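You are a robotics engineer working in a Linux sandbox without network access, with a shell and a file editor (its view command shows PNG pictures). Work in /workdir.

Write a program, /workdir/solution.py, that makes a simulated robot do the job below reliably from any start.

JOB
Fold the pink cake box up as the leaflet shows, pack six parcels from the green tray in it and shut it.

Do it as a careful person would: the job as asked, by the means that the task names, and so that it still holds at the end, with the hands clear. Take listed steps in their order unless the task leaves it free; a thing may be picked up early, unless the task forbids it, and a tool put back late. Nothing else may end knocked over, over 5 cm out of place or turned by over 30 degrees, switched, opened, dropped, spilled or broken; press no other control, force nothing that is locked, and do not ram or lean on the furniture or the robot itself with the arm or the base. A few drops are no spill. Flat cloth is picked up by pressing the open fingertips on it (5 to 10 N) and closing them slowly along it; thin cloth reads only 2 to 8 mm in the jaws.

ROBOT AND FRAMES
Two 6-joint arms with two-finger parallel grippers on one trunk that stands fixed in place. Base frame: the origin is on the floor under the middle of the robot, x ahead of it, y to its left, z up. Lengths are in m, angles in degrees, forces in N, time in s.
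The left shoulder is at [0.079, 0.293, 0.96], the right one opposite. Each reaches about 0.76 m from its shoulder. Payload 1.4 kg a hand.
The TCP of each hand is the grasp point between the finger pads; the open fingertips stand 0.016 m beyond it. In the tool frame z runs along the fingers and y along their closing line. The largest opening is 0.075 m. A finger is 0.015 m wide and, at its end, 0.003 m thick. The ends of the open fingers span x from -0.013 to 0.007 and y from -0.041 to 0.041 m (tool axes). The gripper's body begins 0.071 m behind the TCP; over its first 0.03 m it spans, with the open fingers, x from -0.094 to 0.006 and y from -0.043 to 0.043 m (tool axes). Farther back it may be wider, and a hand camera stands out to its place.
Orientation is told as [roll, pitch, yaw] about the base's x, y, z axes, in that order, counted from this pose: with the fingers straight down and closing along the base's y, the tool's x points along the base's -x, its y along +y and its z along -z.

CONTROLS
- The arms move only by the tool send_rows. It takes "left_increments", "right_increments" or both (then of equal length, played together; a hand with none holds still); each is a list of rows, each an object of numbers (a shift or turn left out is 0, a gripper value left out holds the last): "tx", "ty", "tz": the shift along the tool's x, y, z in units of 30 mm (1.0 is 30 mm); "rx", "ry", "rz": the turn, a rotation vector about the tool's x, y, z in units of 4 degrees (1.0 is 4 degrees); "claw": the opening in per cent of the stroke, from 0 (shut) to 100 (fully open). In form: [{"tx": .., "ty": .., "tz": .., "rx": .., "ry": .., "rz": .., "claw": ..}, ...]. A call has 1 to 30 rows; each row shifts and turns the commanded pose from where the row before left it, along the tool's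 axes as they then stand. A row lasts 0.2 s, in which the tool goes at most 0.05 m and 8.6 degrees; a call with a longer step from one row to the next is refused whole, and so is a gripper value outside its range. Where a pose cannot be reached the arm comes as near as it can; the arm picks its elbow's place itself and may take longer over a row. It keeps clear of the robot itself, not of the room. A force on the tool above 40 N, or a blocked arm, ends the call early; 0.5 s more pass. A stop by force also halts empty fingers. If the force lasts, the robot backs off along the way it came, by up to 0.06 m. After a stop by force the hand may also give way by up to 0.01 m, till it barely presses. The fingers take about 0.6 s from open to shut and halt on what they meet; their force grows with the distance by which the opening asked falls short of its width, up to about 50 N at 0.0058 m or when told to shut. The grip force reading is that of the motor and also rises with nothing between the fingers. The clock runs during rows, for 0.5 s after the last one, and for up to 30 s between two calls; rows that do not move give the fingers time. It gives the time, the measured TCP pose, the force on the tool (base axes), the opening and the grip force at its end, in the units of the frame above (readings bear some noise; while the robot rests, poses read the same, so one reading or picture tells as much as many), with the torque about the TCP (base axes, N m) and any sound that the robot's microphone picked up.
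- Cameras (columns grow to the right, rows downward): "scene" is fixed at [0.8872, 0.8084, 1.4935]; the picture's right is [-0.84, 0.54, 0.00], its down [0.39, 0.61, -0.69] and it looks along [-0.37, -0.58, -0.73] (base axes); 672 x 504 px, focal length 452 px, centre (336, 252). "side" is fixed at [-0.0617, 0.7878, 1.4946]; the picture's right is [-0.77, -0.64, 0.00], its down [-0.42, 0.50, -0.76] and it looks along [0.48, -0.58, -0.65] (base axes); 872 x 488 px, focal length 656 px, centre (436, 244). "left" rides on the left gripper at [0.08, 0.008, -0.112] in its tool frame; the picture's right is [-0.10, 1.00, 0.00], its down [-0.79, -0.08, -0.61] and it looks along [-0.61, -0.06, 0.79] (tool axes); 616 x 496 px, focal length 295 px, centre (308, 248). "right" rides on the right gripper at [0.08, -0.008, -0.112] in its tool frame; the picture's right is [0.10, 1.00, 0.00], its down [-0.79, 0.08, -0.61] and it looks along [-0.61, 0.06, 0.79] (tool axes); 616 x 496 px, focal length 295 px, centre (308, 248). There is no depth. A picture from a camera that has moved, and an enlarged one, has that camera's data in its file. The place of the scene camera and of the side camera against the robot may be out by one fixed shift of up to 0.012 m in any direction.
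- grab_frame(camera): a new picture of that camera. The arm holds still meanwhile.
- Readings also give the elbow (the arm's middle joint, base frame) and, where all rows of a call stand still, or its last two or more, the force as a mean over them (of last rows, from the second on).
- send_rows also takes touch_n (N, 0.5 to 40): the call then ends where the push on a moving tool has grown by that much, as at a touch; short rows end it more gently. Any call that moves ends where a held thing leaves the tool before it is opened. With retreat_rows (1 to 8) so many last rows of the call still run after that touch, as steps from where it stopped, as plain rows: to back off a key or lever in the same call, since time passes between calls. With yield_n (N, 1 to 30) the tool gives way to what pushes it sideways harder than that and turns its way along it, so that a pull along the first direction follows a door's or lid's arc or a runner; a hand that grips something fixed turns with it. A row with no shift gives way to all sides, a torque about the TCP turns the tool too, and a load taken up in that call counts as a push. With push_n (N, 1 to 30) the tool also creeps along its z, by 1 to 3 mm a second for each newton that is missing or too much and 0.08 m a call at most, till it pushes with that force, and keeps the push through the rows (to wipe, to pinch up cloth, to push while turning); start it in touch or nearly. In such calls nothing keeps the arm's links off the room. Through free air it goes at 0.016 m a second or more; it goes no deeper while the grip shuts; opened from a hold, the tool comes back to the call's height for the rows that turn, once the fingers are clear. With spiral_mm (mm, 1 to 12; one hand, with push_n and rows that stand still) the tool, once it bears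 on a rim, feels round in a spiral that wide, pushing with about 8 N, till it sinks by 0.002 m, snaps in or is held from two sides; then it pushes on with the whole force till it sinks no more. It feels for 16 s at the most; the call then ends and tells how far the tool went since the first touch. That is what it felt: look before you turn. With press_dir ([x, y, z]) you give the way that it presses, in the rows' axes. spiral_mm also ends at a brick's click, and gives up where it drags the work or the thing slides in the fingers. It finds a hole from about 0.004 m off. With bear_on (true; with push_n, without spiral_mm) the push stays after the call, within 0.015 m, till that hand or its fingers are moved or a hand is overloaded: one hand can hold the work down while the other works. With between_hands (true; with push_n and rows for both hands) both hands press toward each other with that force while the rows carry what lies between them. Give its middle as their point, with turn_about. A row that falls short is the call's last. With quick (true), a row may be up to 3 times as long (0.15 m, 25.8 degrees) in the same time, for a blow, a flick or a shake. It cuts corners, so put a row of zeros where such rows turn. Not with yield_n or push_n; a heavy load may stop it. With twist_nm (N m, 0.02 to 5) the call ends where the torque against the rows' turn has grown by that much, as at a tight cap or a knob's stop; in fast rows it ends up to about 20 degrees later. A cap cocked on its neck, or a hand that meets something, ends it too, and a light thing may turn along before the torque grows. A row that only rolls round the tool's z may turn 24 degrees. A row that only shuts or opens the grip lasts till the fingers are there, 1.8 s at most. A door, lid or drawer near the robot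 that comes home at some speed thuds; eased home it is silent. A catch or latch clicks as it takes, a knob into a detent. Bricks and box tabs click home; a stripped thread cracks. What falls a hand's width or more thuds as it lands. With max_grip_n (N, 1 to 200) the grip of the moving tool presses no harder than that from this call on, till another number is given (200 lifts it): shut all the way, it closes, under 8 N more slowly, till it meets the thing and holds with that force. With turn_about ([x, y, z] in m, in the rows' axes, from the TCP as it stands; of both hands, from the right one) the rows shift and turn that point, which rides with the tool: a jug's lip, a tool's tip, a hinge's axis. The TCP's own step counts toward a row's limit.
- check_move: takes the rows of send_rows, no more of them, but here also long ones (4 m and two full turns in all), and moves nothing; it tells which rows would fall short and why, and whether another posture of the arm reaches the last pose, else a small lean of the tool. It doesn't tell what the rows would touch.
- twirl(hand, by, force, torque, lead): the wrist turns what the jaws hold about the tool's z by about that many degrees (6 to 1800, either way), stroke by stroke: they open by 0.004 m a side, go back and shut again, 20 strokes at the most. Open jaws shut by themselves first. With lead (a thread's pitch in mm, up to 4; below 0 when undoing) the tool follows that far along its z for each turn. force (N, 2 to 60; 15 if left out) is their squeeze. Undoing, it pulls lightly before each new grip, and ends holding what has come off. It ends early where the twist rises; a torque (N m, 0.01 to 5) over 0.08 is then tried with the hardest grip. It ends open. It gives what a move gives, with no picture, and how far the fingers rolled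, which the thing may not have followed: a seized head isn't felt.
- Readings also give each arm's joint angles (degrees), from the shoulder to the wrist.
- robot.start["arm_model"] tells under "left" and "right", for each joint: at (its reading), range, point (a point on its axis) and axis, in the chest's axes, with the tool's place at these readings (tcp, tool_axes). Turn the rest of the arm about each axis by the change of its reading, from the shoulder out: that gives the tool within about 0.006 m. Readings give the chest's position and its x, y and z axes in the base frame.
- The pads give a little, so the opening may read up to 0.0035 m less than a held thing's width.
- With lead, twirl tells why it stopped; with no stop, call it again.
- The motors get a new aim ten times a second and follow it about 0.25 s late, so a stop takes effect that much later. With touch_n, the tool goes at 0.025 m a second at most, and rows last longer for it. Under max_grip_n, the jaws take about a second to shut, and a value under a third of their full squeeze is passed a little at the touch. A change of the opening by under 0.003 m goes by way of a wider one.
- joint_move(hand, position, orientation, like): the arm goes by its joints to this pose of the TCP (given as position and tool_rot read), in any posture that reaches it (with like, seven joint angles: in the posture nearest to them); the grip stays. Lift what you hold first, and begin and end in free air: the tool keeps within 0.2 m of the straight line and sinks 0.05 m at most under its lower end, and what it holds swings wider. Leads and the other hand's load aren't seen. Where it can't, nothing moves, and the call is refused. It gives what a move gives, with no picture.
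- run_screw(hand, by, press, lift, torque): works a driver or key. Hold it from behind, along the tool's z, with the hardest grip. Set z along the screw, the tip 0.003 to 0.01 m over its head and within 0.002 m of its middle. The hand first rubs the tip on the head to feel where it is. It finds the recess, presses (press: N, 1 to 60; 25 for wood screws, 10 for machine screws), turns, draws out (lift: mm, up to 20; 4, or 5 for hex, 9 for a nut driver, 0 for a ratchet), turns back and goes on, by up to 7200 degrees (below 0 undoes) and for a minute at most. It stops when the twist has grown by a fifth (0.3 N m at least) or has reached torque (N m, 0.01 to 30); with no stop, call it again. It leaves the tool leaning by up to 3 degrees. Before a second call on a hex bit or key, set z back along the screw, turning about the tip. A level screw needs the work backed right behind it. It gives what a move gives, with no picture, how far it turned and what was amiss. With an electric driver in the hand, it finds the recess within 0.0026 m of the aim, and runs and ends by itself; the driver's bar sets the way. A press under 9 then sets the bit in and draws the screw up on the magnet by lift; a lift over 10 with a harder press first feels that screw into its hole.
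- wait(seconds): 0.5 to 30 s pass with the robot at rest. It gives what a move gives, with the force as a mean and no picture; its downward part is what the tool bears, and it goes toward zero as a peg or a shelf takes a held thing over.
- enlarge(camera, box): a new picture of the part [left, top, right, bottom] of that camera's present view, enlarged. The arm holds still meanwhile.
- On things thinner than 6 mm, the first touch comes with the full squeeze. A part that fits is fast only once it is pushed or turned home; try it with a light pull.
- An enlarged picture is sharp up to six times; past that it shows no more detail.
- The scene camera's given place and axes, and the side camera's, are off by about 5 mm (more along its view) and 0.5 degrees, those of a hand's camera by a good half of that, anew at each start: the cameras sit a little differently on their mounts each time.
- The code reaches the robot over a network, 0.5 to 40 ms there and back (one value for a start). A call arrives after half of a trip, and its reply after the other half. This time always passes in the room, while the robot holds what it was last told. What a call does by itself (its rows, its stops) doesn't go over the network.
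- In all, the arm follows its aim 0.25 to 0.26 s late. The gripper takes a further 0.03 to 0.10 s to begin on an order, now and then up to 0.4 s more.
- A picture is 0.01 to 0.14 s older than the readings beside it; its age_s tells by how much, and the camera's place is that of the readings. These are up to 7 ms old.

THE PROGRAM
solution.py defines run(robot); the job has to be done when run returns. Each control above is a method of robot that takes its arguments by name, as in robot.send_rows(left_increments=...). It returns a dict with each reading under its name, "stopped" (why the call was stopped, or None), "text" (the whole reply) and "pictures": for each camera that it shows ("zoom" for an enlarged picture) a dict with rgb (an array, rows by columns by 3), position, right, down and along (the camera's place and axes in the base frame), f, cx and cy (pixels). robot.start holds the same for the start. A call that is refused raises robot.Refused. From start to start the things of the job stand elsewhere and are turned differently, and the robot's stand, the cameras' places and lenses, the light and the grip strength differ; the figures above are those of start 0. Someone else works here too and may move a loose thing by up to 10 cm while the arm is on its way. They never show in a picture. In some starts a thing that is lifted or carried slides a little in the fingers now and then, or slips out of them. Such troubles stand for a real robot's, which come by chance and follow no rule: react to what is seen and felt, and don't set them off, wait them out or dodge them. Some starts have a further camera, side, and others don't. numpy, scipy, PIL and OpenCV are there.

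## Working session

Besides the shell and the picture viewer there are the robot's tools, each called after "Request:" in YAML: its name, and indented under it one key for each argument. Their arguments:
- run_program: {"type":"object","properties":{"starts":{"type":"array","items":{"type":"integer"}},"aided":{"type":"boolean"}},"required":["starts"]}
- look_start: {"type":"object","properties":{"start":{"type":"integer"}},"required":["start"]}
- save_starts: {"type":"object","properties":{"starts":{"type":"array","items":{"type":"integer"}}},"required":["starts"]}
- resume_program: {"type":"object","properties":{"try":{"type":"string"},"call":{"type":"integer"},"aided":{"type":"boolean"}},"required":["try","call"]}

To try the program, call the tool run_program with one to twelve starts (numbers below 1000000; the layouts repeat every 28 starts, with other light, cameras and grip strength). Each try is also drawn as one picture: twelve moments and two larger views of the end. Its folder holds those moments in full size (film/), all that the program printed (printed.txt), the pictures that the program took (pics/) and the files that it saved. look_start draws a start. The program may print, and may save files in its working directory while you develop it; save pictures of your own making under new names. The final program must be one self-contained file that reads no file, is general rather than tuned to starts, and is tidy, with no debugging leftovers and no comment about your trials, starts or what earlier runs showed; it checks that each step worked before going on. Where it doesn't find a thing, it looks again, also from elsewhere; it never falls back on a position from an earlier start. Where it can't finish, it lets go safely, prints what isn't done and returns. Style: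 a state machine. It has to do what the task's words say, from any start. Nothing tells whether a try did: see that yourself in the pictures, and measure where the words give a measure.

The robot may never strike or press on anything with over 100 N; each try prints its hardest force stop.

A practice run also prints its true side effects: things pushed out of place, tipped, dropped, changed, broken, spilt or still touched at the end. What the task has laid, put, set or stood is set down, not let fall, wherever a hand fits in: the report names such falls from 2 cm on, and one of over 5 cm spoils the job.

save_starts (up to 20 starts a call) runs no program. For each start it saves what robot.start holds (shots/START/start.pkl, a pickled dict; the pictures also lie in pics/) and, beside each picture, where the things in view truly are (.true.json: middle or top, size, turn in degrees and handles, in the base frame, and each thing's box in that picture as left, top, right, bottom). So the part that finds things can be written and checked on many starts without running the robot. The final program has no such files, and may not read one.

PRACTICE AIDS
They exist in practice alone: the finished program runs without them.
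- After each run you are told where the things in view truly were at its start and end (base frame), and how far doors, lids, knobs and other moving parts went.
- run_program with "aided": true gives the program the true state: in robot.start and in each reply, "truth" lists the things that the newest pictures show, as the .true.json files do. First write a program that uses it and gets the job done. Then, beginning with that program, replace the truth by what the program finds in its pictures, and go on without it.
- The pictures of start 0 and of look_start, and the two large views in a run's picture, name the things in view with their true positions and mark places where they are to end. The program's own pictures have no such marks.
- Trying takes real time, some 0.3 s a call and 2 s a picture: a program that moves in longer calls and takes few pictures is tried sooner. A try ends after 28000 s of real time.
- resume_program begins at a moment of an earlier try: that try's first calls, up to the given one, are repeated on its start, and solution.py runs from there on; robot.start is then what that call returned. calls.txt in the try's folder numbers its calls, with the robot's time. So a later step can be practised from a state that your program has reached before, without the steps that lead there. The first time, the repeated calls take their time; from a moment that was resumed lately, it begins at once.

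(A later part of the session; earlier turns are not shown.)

```bash
cd /workdir; cat src/1_basics.py src/2_box.py src/3_arm.py
```

```text
"""Fold the pink cake box, pack the six parcels and shut it."""
import re
from itertools import product

import cv2
import numpy as np
from scipy.spatial.transform import Rotation

TABLE = 0.72
UP = np.array([0., 0., 1.])
FINGERS_DOWN = np.diag([-1., 1., -1.])


class Trouble(Exception):
    """A step did not turn out as it should."""


def unit(v):
    v = np.asarray(v, float)
    return v / np.linalg.norm(v)


def turn(vector):
    """Rotation matrix of a rotation vector."""
    return cv2.Rodrigues(np.asarray(vector, float))[0]


def turn_vector(matrix):
    return Rotation.from_matrix(matrix).as_rotvec()


def about(axis, degrees):
    return turn(unit(axis) * np.radians(degrees))


def nearest_rotation(matrix):
    u, _, v = np.linalg.svd(matrix)
    return u @ v


def cross(a, b):
    return a[..., [1, 2, 0]] * b[..., [2, 0, 1]] - a[..., [2, 0, 1]] * b[..., [1, 2, 0]]


def spun(vectors, axis, angles):
    """Vectors turned about a unit axis, each by its own angle."""
    cos, sin = np.cos(angles)[..., None], np.sin(angles)[..., None]
    return vectors * cos + cross(axis, vectors) * sin + axis * (vectors * axis).sum(-1, keepdims=True) * (1 - cos)


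def angle_about(axis, start, end):
    """The turn about a unit axis that takes one vector toward another."""
    return np.arctan2((cross(start, end) * axis).sum(-1), (start * end).sum(-1) - (start @ axis) * (end @ axis))


def mm(*values):
    return np.array(values, float) / 1000



def ray(degrees):
    return np.array([np.cos(np.radians(degrees)), np.sin(np.radians(degrees))])

# ---------------------------------------------------------------- the box
CARD = 0.003


def _mirror(outline):
    return [(-x, y) for x, y in outline[::-1]]


def _both(half):
    return half + _mirror(half)


def _panels():
    """name -> (parent, a point of the hinge, outward direction, outline); flat, in mm."""
    side = [(94.55, -83.2), (143.6, -83.2), (143.6, 83.2), (94.55, 83.2)]
    front_ear = [(97.5, -142), (131.7, -142), (141.7, -122.5), (141.7, -83.2), (97.5, -83.2)]
    back_ear = [(97.5, 83.2), (141.7, 83.2), (141.7, 119.7), (132, 139), (97.5, 139)]
    wing = [(90, 142), (99.5, 144.6), (107, 150), (114.8, 158.7), (123, 172), (131, 187),
            (131, 275), (90, 290.5)]
    panels = {
        'floor': (None, (0, 0), (0, 1), _both([(94.55, -86.6), (94.55, 86.6)])),
        'front': ('floor', (0, -86.6), (0, -1), _both([(96, -135.7), (96, -91), (94.55, -86.6)])),
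        'rim': ('front', (0, -135.7), (0, -1), _both([(92, -142.3), (92, -135.7)])),
        'inner': ('rim', (0, -142.3), (0, -1),
                  _both([(34.6, -188), (36, -191), (68, -191), (69.3, -188), (89.2, -188), (91.7, -142.3)])),
        'back': ('floor', (0, 86.6), (0, 1), _both([(94.5, 86.6), (94.5, 136)])),
        'lid': ('back', (0, 136), (0, 1), _both([(90.3, 136), (90.3, 298)])),
        'tuck': ('lid', (0, 298), (0, 1), _both([(85.3, 298), (74, 338)])),
    }
    for name, sign, flip in (('far', 1, list), ('near', -1, _mirror)):
        panels[name] = ('floor', (sign * 94.55, 0), (sign, 0), flip(side))
        panels[name + ' front ear'] = (name, (0, -83.2), (0, -1), flip(front_ear))
        panels[name + ' back ear'] = (name, (0, 83.2), (0, 1), flip(back_ear))
        panels[name + ' wing'] = ('lid', (sign * 90, 0), (sign, 0), flip(wing))
    return {name: (parent, np.array([*hinge, 0]) / 1000, np.array([*out, 0.]), np.array(outline) / 1000)
            for name, (parent, hinge, out, outline) in panels.items()}


PANELS = _panels()
SLOTS = [np.array(o) / 1000 for s in ([(33.8, -81.8), (33.8, -77.1), (70.3, -77.1), (70.3, -81.8)],)
         for o in (s, _mirror(s))]


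def carried_by(hinges):
    """The panels that move when these creases are folded."""
    moved = set(hinges)
    for name, (parent, *_) in PANELS.items():
        if parent in moved:
            moved.add(name)
    return moved


def inside(outline, points):
    """Which of the points lie within the polygon."""
    x, y = points[:, 0, None], points[:, 1, None]
    (x0, y0), (x1, y1) = outline.T, np.roll(outline, -1, 0).T
    crosses = ((y0 > y) != (y1 > y)) & (x < x0 + (y - y0) * (x1 - x0) / (y1 - y0 + 1e-12))
    return crosses.sum(1) % 2 == 1


def _edge_samples(spacing=0.004):
    """Points along the cut edges: their panel, place and outward normal in the flat blank."""
    owner, place, normal = [], [], []
    for index, (name, (_, _, _, outline)) in enumerate(PANELS.items()):
        for loop in [outline] + (SLOTS if name == 'floor' else []):
            for a, b in zip(loop, np.roll(loop, -1, 0)):
                count = int(np.linalg.norm(b - a) / spacing)
                out = unit([(b - a)[1], (a - b)[0]])
                for t in (np.arange(count) + 0.5) / max(count, 1):
                    point = a + t * (b - a)
                    beyond = (point + 0.0008 * out)[None]
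                    if loop is not outline or not any(inside(p[3], beyond)[0] for p in PANELS.values()):
                        owner.append(index), place.append([*point, 0]), normal.append([*out, 0])
    return np.array(owner), np.array(place), np.array(normal)


EDGE_OWNER, EDGE_PLACE, EDGE_NORMAL = _edge_samples()


def panel_frames(angles):
    """Turn and shift of each panel from the flat blank to the box's frame."""
    frames = {}
    for name, (parent, hinge, out, _) in PANELS.items():
        if parent is None:
            frames[name] = np.eye(3), np.zeros(3)
            continue
        turn, shift = frames[parent]
        fold = turn @ cv2.Rodrigues(np.array([out[1], -out[0], 0]) * np.radians(angles.get(name, 0.)))[0]
        frames[name] = fold, turn @ hinge + shift - fold @ hinge
    return frames


# ---------------------------------------------------------------- the arms
FINGERTIP = 0.016
STROKE = 0.075
TRUNK = 0.15
JOINTS = [0, 1, 3, 4, 5, 6]
# The errors of an arm: a small turn and shift ahead of each joint, each joint's sag per N m,
# and the turn and shift of the camera on its mount.
ARM_ERRORS = 48
SAG, MOUNT = slice(36, 42), slice(42, 48)
USUAL_SAG = np.radians([0, 0.03, 0.05, 0.5, 0.6, 0])
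MOTOR_GIVE = np.radians([0.17, 0.17, 0.14, 3.0, 3.0, 4.5])


def finger_points(side, opening):
    """Corners of a finger in the tool's frame."""
    profile = mm((6, 16, 3), (-7, 16, 3), (6, -14, 8), (-33, -14, 7), (6, -53, 24), (-65, -40, 14),
                 (-94, -48, 22), (-94, -66, 22), (6, -66, 24))
    return np.array([(x, side * (opening / 2 + y), z) for x, z, thick in profile for y in (0, thick)])


def block_points(low, high):
    return mm(*[(x, y, z) for x in (low[0], high[0]) for y in (low[1], high[1]) for z in (low[2], high[2])])


PALM = block_points((-96, -45, -85), (7, 45, -63))
WRIST = block_points((-92, -30, -190), (-14, 30, -85))
STALK = block_points((-20, -20, -134), (100, 20, -98))


def _outline_points(sections, spacing):
    """Points round a body that is given by its cross-sections: z, least and most x, least and most y."""
    sections, points = np.array(sections, float), []
    for z in np.linspace(sections[0, 0], sections[-1, 0], int(np.ptp(sections[:, 0]) / spacing) + 2):
        x0, x1, y0, y1 = (np.interp(z, sections[:, 0], column) for column in sections.T[1:])
        xs, ys = (np.linspace(a, b, int((b - a) / spacing) + 2) for a, b in ((x0, x1), (y0, y1)))
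        points += [(x, y, z) for x in xs for y in ys if x in (x0, x1) or y in (y0, y1) or z == sections[-1, 0]]
    return np.array(points) / 1000


FINGER_SKIN = _outline_points([(-66, -94, 6, 0, 24), (-48, -94, 6, 0, 20), (-40, -65, 6, 0, 17), (-26, -45, 6, 0, 12),
                               (-6, -26, 6, 0, 7), (16, -7, 6, 0, 3)], 9)
BODY_SKIN = np.vstack([_outline_points([(-100, -96, 7, -55, 55), (-64, -96, 7, -55, 55)], 12),
                       _outline_points([(-225, -90, 0, -40, 40), (-100, -90, -5, -35, 35)], 18),
                       _outline_points([(-134, 0, 100, -22, 22), (-96, 0, 100, -22, 22)], 12)])


def hand_skin(opening):
    """Points all over the hand, and the gap that each should keep from other things."""
    finger = FINGER_SKIN + [0, opening / 2, 0]
    points = np.vstack([finger, finger * [1, -1, 1], BODY_SKIN])
    return points, np.clip(0.12 * (FINGERTIP - points[:, 2]) - 0.001, -0.003, 0.01)


class Arm:
    """Kinematics of one arm, as its motors read it and as it truly stands."""

    def __init__(self, name, start, errors):
        model, chest = start['arm_model'][name], np.round(start['chest position'], 3)
        self.name, self.errors = name, errors
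        self.home = np.radians(model['at'])[JOINTS]
        self.limits = np.radians(model['range'])[JOINTS]
        self.points = np.array(model['point'])[JOINTS] + chest
        self.axes = np.array([unit(a) for a in np.array(model['axis'])[JOINTS]])
        self.tcp = np.array(model['tcp']) + chest
        self.tool = nearest_rotation(np.array(model['tool_axes']).T)
        self.read(start)
        self.command = self.reading

    def error_spread(self):
        spread = np.zeros(ARM_ERRORS)
        for i, axis in enumerate(self.axes):
            spread[6 * i:6 * i + 6] = [np.radians(0.3)] * 3 + [0.0008] * 3
        spread[:6] = [np.radians(1.0)] * 3 + [0.003] * 3
        spread[SAG] = np.radians([1e-3, 0.05, 0.15, 0.3, 0.3, 0.1])
        spread[MOUNT] = [np.radians(0.35)] * 3 + [0.004] * 3
        cover = np.diag(spread ** 2)
        for i, axis in enumerate(self.axes):
            cover[6 * i:6 * i + 3, 6 * i:6 * i + 3] += np.outer(axis, axis) * np.radians(1.2 if i < 2 else 2.2) ** 2
        return cover

    def read(self, reply):
        name = self.name
        self.joints = np.radians(reply[name + '_joint angles'])[JOINTS]
        self.reading = (np.array(reply[name + '_position']),
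                        Rotation.from_euler('xyz', reply[name + '_tool_rot'], degrees=True).as_matrix() @ FINGERS_DOWN)
        self.opening = reply[name + '_grip_width']
        self.force = np.array(reply.get(name + '_mean force', reply[name + '_ft_force']))

    def chain(self, joints, errors=None):
        """TCP, tool axes, and for each joint its point, its axis and the axes of the link ahead of it."""
        links, points = np.zeros((6, 3, 3)), np.zeros((6, 3))
        axes, shift = np.eye(3), np.zeros(3)
        for i in range(6):
            links[i], points[i] = axes, axes @ self.points[i] + shift
            if errors is not None:
                points[i] += axes @ errors[6 * i + 3:6 * i + 6]
                axes = axes @ turn(errors[6 * i:6 * i + 3])
            axes = axes @ turn(self.axes[i] * (joints[i] - self.home[i]))
            shift = points[i] - axes @ self.points[i]
        return axes @ self.tcp + shift, axes @ self.tool, points, np.einsum('ijk,ik->ij', links, self.axes), links

    def weight_torques(self, joints):
        tcp, tool, points, axes, _ = self.chain(joints)
        centres = np.array([points[0], (points[1] + points[2]) / 2, (points[2] + points[3]) / 2,
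                            points[4], points[5], tcp + tool @ mm(-40, 0, -100)])
        weights = 9.81 * np.array([0, 1.5, 1.0, 0.45, 0.4, 0.7])
        levers = np.array([weights[i:] @ (centres[i:] - points[i]) for i in range(6)])
        return (cross(levers, -UP) * axes).sum(1)

    def true_chain(self, joints):
        return self.chain(joints + (USUAL_SAG + self.errors[SAG]) * self.weight_torques(joints), self.errors)

    def corrected(self, place, axes):
        """Where a frame on the hand truly is that the motors read at this place."""
        (read_tcp, read_tool), (tcp, tool) = self.chain(self.joints)[:2], self.true_chain(self.joints)[:2]
        change = tool @ read_tool.T
        return tcp + change @ (place - read_tcp), change @ axes

    @property
    def pose(self):
        return self.corrected(*self.reading)

    def reach(self, tcps, tools):
        """Rough joint readings for many poses at once, and the degrees that are left to the nearest limit."""
        (base, shoulder, elbow, wrist, side, roll), (swing, pitch, _, _, yaw, twist) = self.points, self.axes
        crossing = side + yaw * ((roll - side) @ yaw)
        hubs = tcps + tools @ ((crossing - self.tcp) @ self.tool)
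        turns = np.zeros(hubs.shape[:-1] + (6,))
        turns[..., 0] = angle_about(swing, crossing - base, hubs - base)
        centres = base + spun(hubs - base, swing, -turns[..., 0])
        ahead, across = (spun(tools @ (v @ self.tool), swing, -turns[..., 0]) for v in (twist, yaw))
        turns[..., 4] = (np.arcsin(np.clip(ahead @ pitch, -1, 1)) - np.arcsin(twist @ pitch)) * np.sign(cross(yaw, twist) @ pitch)
        bend = angle_about(pitch, spun(twist, yaw, turns[..., 4]), ahead)
        turns[..., 5] = angle_about(twist, yaw, spun(spun(across, pitch, -bend), yaw, -turns[..., 4]))
        span = centres - spun(crossing - wrist, pitch, bend) - shoulder
        upper, lower = elbow - shoulder, wrist - elbow
        cosine = ((span ** 2).sum(-1) - upper @ upper - lower @ lower) / (2 * np.linalg.norm(upper) * np.linalg.norm(lower))
        turns[..., 2] = np.arccos(np.clip(cosine, -1, 1)) - angle_about(pitch, upper, lower)
        turns[..., 1] = angle_about(pitch, upper + spun(lower, pitch, turns[..., 2]), span)
        turns[..., 3] = bend - turns[..., 1] - turns[..., 2]
        offsets = (self.errors[:36].reshape(6, 6)[:, :3] * self.axes).sum(1)
        joints = (self.home + turns - offsets + np.pi) % (2 * np.pi) - np.pi
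        room = np.minimum(np.degrees(joints - self.limits[:, 0]) - [0, 0, 20, 0, 0, 0], np.degrees(self.limits[:, 1] - joints) - [0, 0, 8, 0, 0, 0])
        return joints, np.minimum(room.min(-1), (hubs[..., 0] - TRUNK) * 500)

    def solve(self, tcp, tool, seed=None, margin=2.):
        """Joint readings that bring the hand truly to this pose, or None."""
        low, high = self.limits[:, 0] + np.radians(margin), self.limits[:, 1] - np.radians(margin)
        if seed is None:
            seed = self.reach(tcp, tool)[0]
        joints, last = np.clip(seed, low, high), np.inf
        for _ in range(40):
            place, axes, points, joint_axes, _ = self.true_chain(joints)
            miss = np.r_[tcp - place, 0.2 * turn_vector(tool @ axes.T)]
            size = np.linalg.norm(miss)
            if size < 1e-4:
                return joints
            if abs(last - size) < 2e-5:
                break
            slopes = np.vstack([cross(joint_axes, place - points).T, 0.2 * joint_axes.T])
            step = slopes.T @ np.linalg.solve(slopes @ slopes.T + 5e-5 * np.eye(6), miss)
            joints, last = np.clip(joints + step * min(1, 0.4 / np.abs(step).max()), low, high), size
        return None

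    def pushing(self, joints, force, point):
        """Joint aims with which the soft arm, standing at these angles, pushes so at a point of the tool."""
        tcp, tool, points, axes, _ = self.true_chain(joints)
        return joints + (MOTOR_GIVE + USUAL_SAG) * (cross(axes, tcp + tool @ point - points) @ force)

    def blocks(self, joints=None, opening=None):
        """The hand and forearm as blocks: middle, axes and half size."""
        tcp, tool, points = self.true_chain(self.joints if joints is None else joints)[:3]
        half = 500 * (self.opening if opening is None else opening)
        corners = [((-28, -half - 7, -8), (6, half + 7, 16)), ((-55, -half - 14, -33), (6, half + 14, -8)),
                   ((-96, -half - 24, -66), (7, half + 24, -33)), ((-96, -62, -100), (7, 62, -64)),
                   ((-90, -42, -260), (0, 42, -100)), ((0, -22, -134), (100, 22, -96))]
        blocks = [(tcp + tool @ (mm(*low) + mm(*high)) / 2, tool, (mm(*high) - mm(*low)) / 2) for low, high in corners]
        for start, end in zip(points[2:5], points[3:6]):
            axes = np.linalg.qr(np.column_stack([end - start, UP, [1, 2, 3]]))[0]
            blocks.append(((start + end) / 2, axes, np.array([np.linalg.norm(end - start) / 2, 0, 0]) + 0.045))
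        return blocks

    def hand_parts(self, opening=None):
        opening = self.opening if opening is None else opening
        return [finger_points(1, opening), finger_points(-1, opening), PALM, WRIST, STALK]

    def bodies(self):
        """The arm as convex point clouds in the room, the hand's parts first."""
        tcp, tool, points = self.true_chain(self.joints)[:3]
        ball = np.vstack([np.eye(3), -np.eye(3), block_points((-600,) * 3, (600,) * 3)])
        links = [np.vstack([points[i] + 0.05 * ball, points[i + 1] + 0.05 * ball]) for i in range(1, 5)]
        return [tcp + part @ tool.T for part in self.hand_parts()] + links
```

```bash
cd /workdir; cat src/4_sight.py
```

```text
# ---------------------------------------------------------------- seeing
HINGES = [name for name in PANELS if name != 'floor']
# The state that the pictures keep up to date: errors of both arms and of the scene camera, the box's
# turn and place, the angles of its creases, and the play in the arm at the latest picture.
ERRORS = {'left': slice(0, 48), 'right': slice(48, 96)}
SCENE, BOX, CREASES, PLAY = slice(96, 102), slice(102, 108), slice(108, 122), slice(122, 128)
STATES = 128
OTHER = {'left': 'right', 'right': 'left'}


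def sample(image, pixels):
    pixels = (np.atleast_3d(pixels) if pixels.ndim > 2 else pixels[None]).astype(np.float32) - 0.5
    return cv2.remap(image, pixels[..., 0], pixels[..., 1], cv2.INTER_LINEAR, borderMode=cv2.BORDER_REPLICATE)


class View:
    """A picture, and where its camera stood."""

    def __init__(self, world, camera, picture):
        self.world, self.arm = world, world.arms.get(camera)
        self.rgb, self.f = picture['rgb'], picture['f']
        self.centre = np.array([picture['cx'], picture['cy']])
        self.given = (np.array(picture['position']),
                      nearest_rotation(np.column_stack([picture[k] for k in ('right', 'down', 'along')])))
        self.log = np.log(self.rgb.astype(np.float32) + 25)
        self.pinkness = np.clip(self.log[..., 2] - self.log[..., 1], -0.3, 0.08)
        self.locate()
        self.hidden = self.behind_robot()

    def locate(self):
        """Update the camera's true pose, and how it turns and shifts with the state."""
        state, slopes = self.world.state, np.zeros((6, STATES))
        if self.arm is None:
            self.axes, self.place = turn(state[SCENE][:3]) @ self.given[1], self.given[0] + state[SCENE][3:]
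            slopes[:, SCENE] = np.eye(6)
        else:
            arm, first = self.arm, ERRORS[self.arm.name].start
            place, axes = arm.corrected(*self.given)
            tcp, tool, points, joint_axes, links = arm.true_chain(arm.joints)
            mount, play = arm.errors[MOUNT], state[PLAY]
            place, axes = place + tool @ mount[3:], turn(tool @ mount[:3]) @ axes
            self.place = tcp + turn(play[:3]) @ (place - tcp) + play[3:]
            self.axes = turn(play[:3]) @ axes
            for i, torque in enumerate(arm.weight_torques(arm.joints)):
                k = first + 6 * i
                slopes[:3, k:k + 3] = slopes[3:, k + 3:k + 6] = links[i]
                slopes[3:, k:k + 3] = cross(links[i].T, place - points[i]).T
                slopes[:, first + SAG.start + i] = torque * np.r_[joint_axes[i], cross(joint_axes[i], place - points[i])]
            k = first + MOUNT.start
            slopes[:3, k:k + 3] = slopes[3:, k + 3:k + 6] = tool
            slopes[:, PLAY] = np.eye(6)
            slopes[3:, PLAY.start:PLAY.start + 3] = cross(np.eye(3), place - tcp).T
        self.slopes = slopes

    def depth(self, points):
        return (points - self.place) @ self.axes[:, 2]

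    def project(self, points):
        seen = (points - self.place) @ self.axes
        return self.centre + self.f * seen[..., :2] / np.maximum(seen[..., 2:], 0.004)

    def on_level(self, pixels, height):
        """Where the rays of these pixels meet a level plane."""
        rays = np.concatenate([(pixels - self.centre) / self.f, np.ones_like(pixels[..., :1])], -1) @ self.axes.T
        return self.place + rays * (height - self.place[2]) / np.minimum(rays[..., 2:], -1e-3)

    def pixel_slopes(self, points, normals):
        """Pixels that the points move along the normals for each metre in the room."""
        seen = (points - self.place) @ self.axes
        slope = np.column_stack([normals, -(normals * seen[:, :2]).sum(1) / seen[:, 2]]) * self.f / seen[:, 2:]
        return slope @ self.axes.T

    def behind_robot(self):
        mask = np.zeros(self.rgb.shape[:2], np.uint8)
        for arm in self.world.arms.values():
            for body in arm.bodies()[:4 if arm is self.arm else None]:
                if (self.depth(body) > 0.02).all() or arm is self.arm:
                    corners = np.clip(self.project(body), -5000, 5000).astype(np.int32)
                    cv2.fillConvexPoly(mask, cv2.convexHull(corners), 1)
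        return cv2.dilate(mask, np.ones((13, 13))) > 0

    def shows(self, points):
        """Which of the points lie in the picture and not behind the robot."""
        pixels, (height, width) = self.project(points), self.hidden.shape
        shown = (self.depth(points) > 0.03) & (pixels > 3).all(1) & (pixels < [width - 3, height - 3]).all(1)
        shown[shown] = ~self.hidden[pixels[shown, 1].astype(int), pixels[shown, 0].astype(int)]
        return shown


class World:
    """What is known of the arms' errors and of the box; every picture refines it (a Kalman filter)."""

    def __init__(self, start):
        self.state, self.cover = np.zeros(STATES), np.zeros((STATES, STATES))
        self.arms = {name: Arm(name, start, self.state[part]) for name, part in ERRORS.items()}
        for name, part in ERRORS.items():
            self.cover[part, part] = self.arms[name].error_spread()
        self.doubt(SCENE, [np.radians(0.6)] * 3 + [0.01] * 3)
        self.doubt(BOX, [1e-3] * 3 + [1e-4] * 3)
        self.doubt(CREASES, [0.3] * len(HINGES))
        self.state[BOX.stop - 1] = TABLE + CARD / 2
        self.blocks = {}

    def doubt(self, part, spread):
        self.cover[part, part] += np.diag(np.square(spread))

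    def box_may_move(self, distance, degrees):
        self.doubt(BOX, [0, 0, np.radians(degrees), distance, distance, 0])

    def expect(self, hinge, angle, spread):
        k = CREASES.start + HINGES.index(hinge)
        self.state[k], self.cover[k], self.cover[:, k] = angle, 0, 0
        self.cover[k, k] = spread ** 2

    @property
    def angles(self):
        return dict(zip(HINGES, self.state[CREASES]))

    @property
    def box_axes(self):
        tilt_x, tilt_y, yaw = self.state[BOX][:3]
        return turn([tilt_x, tilt_y, 0]) @ turn([0, 0, yaw])

    @property
    def box_place(self):
        return self.state[BOX][3:].copy()

    def in_room(self, points):
        return self.box_place + np.asarray(points) @ self.box_axes.T

    def in_box(self, points):
        return (np.asarray(points) - self.box_place) @ self.box_axes

    def frames(self, angles=None):
        axes, place = self.box_axes, self.box_place
        return {name: (axes @ fold, place + axes @ shift)
                for name, (fold, shift) in panel_frames(angles or self.angles).items()}

    def gaps(self, points, ignore=(), angles=None):
        """How far the points are from the table and the things on it."""
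        gaps = points[..., 2] - TABLE - CARD
        for name, (fold, shift) in self.frames(angles).items():
            outline = PANELS[name][3]
            if name not in ignore and (outline @ fold[2, :2]).max() + shift[2] > TABLE + 0.006:
                low, high = np.r_[outline.min(0), -CARD / 2], np.r_[outline.max(0), CARD / 2]
                gaps = np.minimum(gaps, gap_to_block((points - shift) @ fold, low, high))
        for place, axes, half in self.blocks.values():
            gaps = np.minimum(gaps, gap_to_block((points - place) @ axes, -half, half))
        return gaps

    def room_for(self, hand, tcps, tools, opening, ignore=(), angles=None, other=None):
        """For each pose of a hand, the room that it has to spare; below 0 it comes too near to something.

        The other arm counts where it stands, unless blocks are given in its stead.
        """
        skin, needed = hand_skin(opening)
        points = tcps[..., None, :] + skin @ np.swapaxes(tools, -1, -2)
        gaps = self.gaps(points, ignore, angles)
        for place, axes, half in self.arms[OTHER[hand]].blocks() if other is None else other:
            if np.linalg.norm(tcps - place, axis=-1).min() < 0.3 + np.linalg.norm(half):
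                gaps = np.minimum(gaps, gap_to_block((points - place) @ axes, -half, half) - 0.008)
        return (gaps - needed).min(-1)

    def edges(self, view, frames, which=slice(None)):
        """Edge points on the card's face toward the camera: place, pixel, pixel normal, and whether seen."""
        owner = EDGE_OWNER[which]
        folds, shifts = (np.array(v)[owner] for v in zip(*frames.values()))
        points = np.einsum('nij,nj->ni', folds, EDGE_PLACE[which]) + shifts
        outward, face = np.einsum('nij,nj->ni', folds, EDGE_NORMAL[which]), folds[:, :, 2]
        rays = view.place - points
        facing = (rays * face).sum(1) / np.linalg.norm(rays, axis=1)
        points = points + face * np.sign(facing)[:, None] * CARD / 2
        pixels = view.project(points)
        along = view.project(points + 1e-4 * cross(face, outward)) - pixels
        normals = along[:, ::-1] * [1, -1] / (np.linalg.norm(along, axis=1, keepdims=True) + 1e-12)
        normals *= np.sign((normals * (view.project(points + 1e-4 * outward) - pixels)).sum(1))[:, None]
        seen = view.shows(points) & (np.abs(facing) > 0.1)
        for index, (name, (fold, shift)) in enumerate(frames.items()):
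            eye, ends = (view.place - shift) @ fold, (points - shift) @ fold
            through = seen & (owner != index) & (ends[:, 2] * eye[2] < 0)
            share = ends[through, 2:] / (ends[through, 2:] - eye[2])
            seen[through] = ~inside(PANELS[name][3], ends[through] + share * (eye - ends[through]))
        return points, pixels, normals, seen

    def edge_slopes(self, view, frames, points, normals, owner):
        """How far the edge points move along their pixel normals with each part of the state."""
        pull = view.pixel_slopes(points, normals)
        slopes = -np.hstack([cross(points - view.place, pull), pull]) @ view.slopes
        slopes[:, BOX] = np.hstack([cross(points - self.box_place, pull), pull])
        for index, name in enumerate(PANELS):
            mine = owner == index
            while PANELS[name][0] and mine.any():
                (fold, shift), (parent, hinge, out, _) = frames[name], PANELS[name]
                motion = cross(fold @ cross(out, UP), points[mine] - fold @ hinge - shift)
                slopes[mine, CREASES.start + HINGES.index(name)] = np.radians((motion * pull[mine]).sum(1))
                name = parent
        return slopes

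    def fresh_play(self):
        self.state[PLAY], self.cover[PLAY], self.cover[:, PLAY] = 0, 0, 0
        self.doubt(PLAY, [np.radians(0.12)] * 3 + [0.0004] * 3)

    def fit_box(self, view, reaches=(12, 12, 8, 8, 5, 5, 3, 3, 3)):
        """Lay the model's edges on those in the picture. Returns the share found and the number looked for."""
        self.fresh_play()
        before, known = self.state.copy(), np.linalg.inv(self.cover)
        pinkness = cv2.GaussianBlur(view.pinkness, (0, 0), 2)
        blue = cv2.GaussianBlur(view.log[..., 2], (0, 0), 0.7)
        for reach in reaches:
            view.locate()
            frames = self.frames()
            points, pixels, normals, seen = self.edges(view, frames)
            if seen.sum() < 20:
                self.state[:] = before
                return 0., 0
            image, clear = (pinkness, 0.02) if reach > 6 else (blue, 0.05)
            offsets, strengths = find_steps(image, pixels[seen], normals[seen], reach)
            slopes = self.edge_slopes(view, frames, points[seen], normals[seen], EDGE_OWNER[seen])
            trust, step = np.clip(strengths / clear, 0, 1), np.zeros(STATES)
            for _ in range(5):
                misses = offsets - slopes @ step
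                weights = trust / (1 + (4 * misses / reach) ** 2) ** 2 / (reach / 2.5) ** 2
                information = known + slopes.T @ (slopes * weights[:, None])
                step = np.linalg.solve(information, slopes.T @ (weights * offsets) - known @ (self.state - before))
            self.state += step
        self.cover = np.linalg.inv(information)
        self.cover = (self.cover + self.cover.T) / 2
        view.locate()
        return np.mean((np.abs(misses) < 1.2) & (trust > 0.5)), seen.sum()

    def search_box(self, view, distance, degrees, loose):
        """Try places and turns of the box, then angles of the loose creases, for the best match with the picture."""
        cardness = cv2.GaussianBlur(view.pinkness / 0.15 + view.log[..., 2] / 0.6, (0, 0), 1.3)

        def match(pixels, normals):
            contrast = sample(cardness, pixels - 3 * normals) - sample(cardness, pixels + 3 * normals)
            return (np.clip(contrast, -0.3, 1) - 0.25).sum(-1)

        moved = np.isin(EDGE_OWNER, [list(PANELS).index(name) for name in carried_by(loose)])
        points, _, normals, seen = self.edges(view, self.frames(), ~moved)
        if distance and seen.sum() > 20:
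            points, normals = (v[seen][::1 + seen.sum() // 150] for v in (points, normals))
            steps, middle, best = np.arange(-distance, distance + 1e-4, 0.002), points.mean(0), (-np.inf,)
            shifts = np.stack(np.meshgrid(steps, steps, [0.]), -1).reshape(-1, 3)
            for yaw in np.arange(-degrees, degrees + 0.1):
                turned = middle + (points - middle) @ about(UP, yaw).T
                scores = (match(view.project(turned + shifts[:, None]), normals)
                          - 5 * np.linalg.norm(shifts, axis=1) / distance - 5 * abs(yaw) / degrees)
                if scores.max() > best[0]:
                    best = scores.max(), shifts[scores.argmax()], yaw
            self.state[BOX][3:] = middle + about(UP, best[2]) @ (self.box_place - middle) + best[1]
            self.state[BOX][2] += np.radians(best[2])
            self.box_may_move(0.004, 1.5)
        for hinge, (least, most) in loose.items():
            mine = np.isin(EDGE_OWNER, [list(PANELS).index(name) for name in carried_by([hinge])])

            def score(angle):
                _, pixels, normals, seen = self.edges(view, self.frames({**self.angles, hinge: angle}), mine)
                return match(pixels[seen], normals[seen])[0] if seen.any() else -5.

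            self.expect(hinge, max(np.arange(least, most + 0.1, 2), key=score), 4)

    def aim_roughly(self, view, degrees):
        """Turn a camera of uncertain aim till the card's outline falls on pink."""
        pinkness = cv2.GaussianBlur(view.pinkness, (0, 0), 2.5)
        _, pixels, normals, seen = self.edges(view, self.frames())
        rays = np.column_stack([(pixels[seen] - view.centre) / view.f, np.ones(seen.sum())])
        steps = np.radians(np.arange(-degrees, degrees + 0.1))

        def score(change):
            turned = rays @ turn(change)
            moved = view.centre + view.f * turned[:, :2] / turned[:, 2:]
            return (sample(pinkness, moved - 4 * normals[seen]) - sample(pinkness, moved + 4 * normals[seen])).sum()

        if seen.sum() > 20:
            best = max(((a, b, c) for a in steps for b in steps for c in np.radians([-3, 0, 3])), key=score)
            self.measure(view.slopes[:3], view.axes @ best, np.radians(1.5))
            view.locate()

    def measure(self, slopes, misses, spread):
        gain = self.cover @ slopes.T @ np.linalg.inv(slopes @ self.cover @ slopes.T + spread ** 2 * np.eye(len(misses)))
        self.state += gain @ misses
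        self.cover = self.cover - gain @ slopes @ self.cover

    def fit_fingertips(self, view):
        """Find the open fingertips in a hand's own picture: they tell how its camera is mounted."""
        arm, found = view.arm, 0
        grey = cv2.GaussianBlur(view.log.mean(2), (0, 0), 0.8)
        for side in (1, -1):
            self.fresh_play()
            view.locate()
            tcp, tool = arm.pose
            corners = (mm((5, 7.2, -10), (5, 2.7, 15), (5, 2, 16), (5, 0.4, 16), (4, 0, 16), (-6, 0, 16), (-18, 0, 3))
                       + [0, arm.opening / 2, 0]) * [1, side, 1]
            pixels = view.project(tcp + corners @ tool.T)
            line = np.vstack([np.linspace(a, b, n + 2)[1:-1] for a, b, n in zip(pixels, pixels[1:], (10, 2, 4, 2, 6, 4))])
            normals = np.vstack([[unit([(b - a)[1], (a - b)[0]])] * n
                                 for a, b, n in zip(pixels, pixels[1:], (10, 2, 4, 2, 6, 4))]) * -side
            shift = np.zeros(2)
            for reach, pitch in ((24, 1), (1.5, 0.125)):
                shifts = shift + np.stack(np.meshgrid(*[np.arange(-reach, reach + 0.01, pitch)] * 2), -1).reshape(-1, 2)
                moved = line + shifts[:, None]
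                contrast = sample(grey, moved + normals) - sample(grey, moved - normals)
                score = np.minimum(contrast, 0.25 if pitch == 1 else 9).mean(1)
                shift = shifts[score.argmax()]
            if np.percentile(contrast[score.argmax()], 15) > 0.15:
                apex = np.repeat([tcp + tool @ corners[2]], 2, 0)
                pull = view.pixel_slopes(apex, np.eye(2))
                slopes, k = np.zeros((2, STATES)), ERRORS[arm.name].start + MOUNT.start
                slopes[:, k:k + 6] = -np.hstack([cross(apex - view.place, pull) @ tool, pull @ tool])
                self.measure(slopes, shift, 0.5)
                found += 1
        view.locate()
        return found


def gap_to_block(points, low, high):
    beyond = np.maximum(low - points, points - high)
    return np.linalg.norm(np.maximum(beyond, 0), axis=-1) + np.minimum(beyond.max(-1), 0)


def find_steps(image, pixels, normals, reach):
    """Along each normal, how far off the image falls most steeply, and by how much."""
    steps = np.arange(-reach, reach + 0.1, 0.5)
    profile = sample(image, pixels[:, None] + steps[:, None] * normals[:, None])
    falls, steps = profile[:, :-2] - profile[:, 2:], steps[1:-1]
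    best = np.clip((falls * np.exp(-0.5 * (steps / reach) ** 2)).argmax(1), 1, len(steps) - 2)
    left, middle, right = (falls[np.arange(len(best)), best + k] for k in (-1, 0, 1))
    between = np.clip(0.5 * (left - right) / np.minimum(left - 2 * middle + right, -1e-9), -1, 1)
    return steps[best] + 0.5 * between, middle


def table_grid(pitch):
    """Points of a map of the table, rows along x and columns along y."""
    x, y = np.meshgrid(np.arange(0.0, 0.96, pitch), np.arange(-0.7, 0.85, pitch), indexing='ij')
    return np.stack([x, y, np.full_like(x, TABLE + CARD)], -1)


def find_blank(views, pitch=0.005):
    """Place, turn and quality of the flat blank's best match in a map of what is pink."""
    grid = table_grid(pitch)
    votes = np.zeros(grid.shape[:2], np.float32)
    for view in views:
        red, green, blue = np.moveaxis(sample(view.log, view.project(grid)), -1, 0)
        pink = np.minimum((blue - green + 0.08) / 0.1, (red - green - 0.05) / 0.1)
        pink = np.where(green > np.log(262), (blue - green + 0.05) / 0.05, pink)
        votes += np.clip(pink, -1, 1) * view.shows(grid.reshape(-1, 3)).reshape(votes.shape)
    votes, half, best = np.clip(votes, -1, 1), int(0.37 / pitch), (-np.inf,)
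    padded = np.pad(votes, half)
    for yaw in range(0, 360, 3):
        shape = np.zeros((2 * half + 1,) * 2, np.uint8)
        for *_, outline in PANELS.values():
            corners = outline @ about(UP, yaw)[:2, :2].T / pitch + half
            cv2.fillPoly(shape, [np.round(corners[:, ::-1] * 16).astype(np.int32)], 1, shift=4)
        stencil = 2 * shape.astype(np.float32) - cv2.dilate(shape, np.ones((9, 9)))
        scores = cv2.matchTemplate(padded, stencil, cv2.TM_CCORR) / np.abs(stencil).sum()
        if scores.max() > best[0]:
            best = scores.max(), grid[np.unravel_index(scores.argmax(), scores.shape)], yaw
    return best[1], (best[2] + 180) % 360 - 180, best[0]
```

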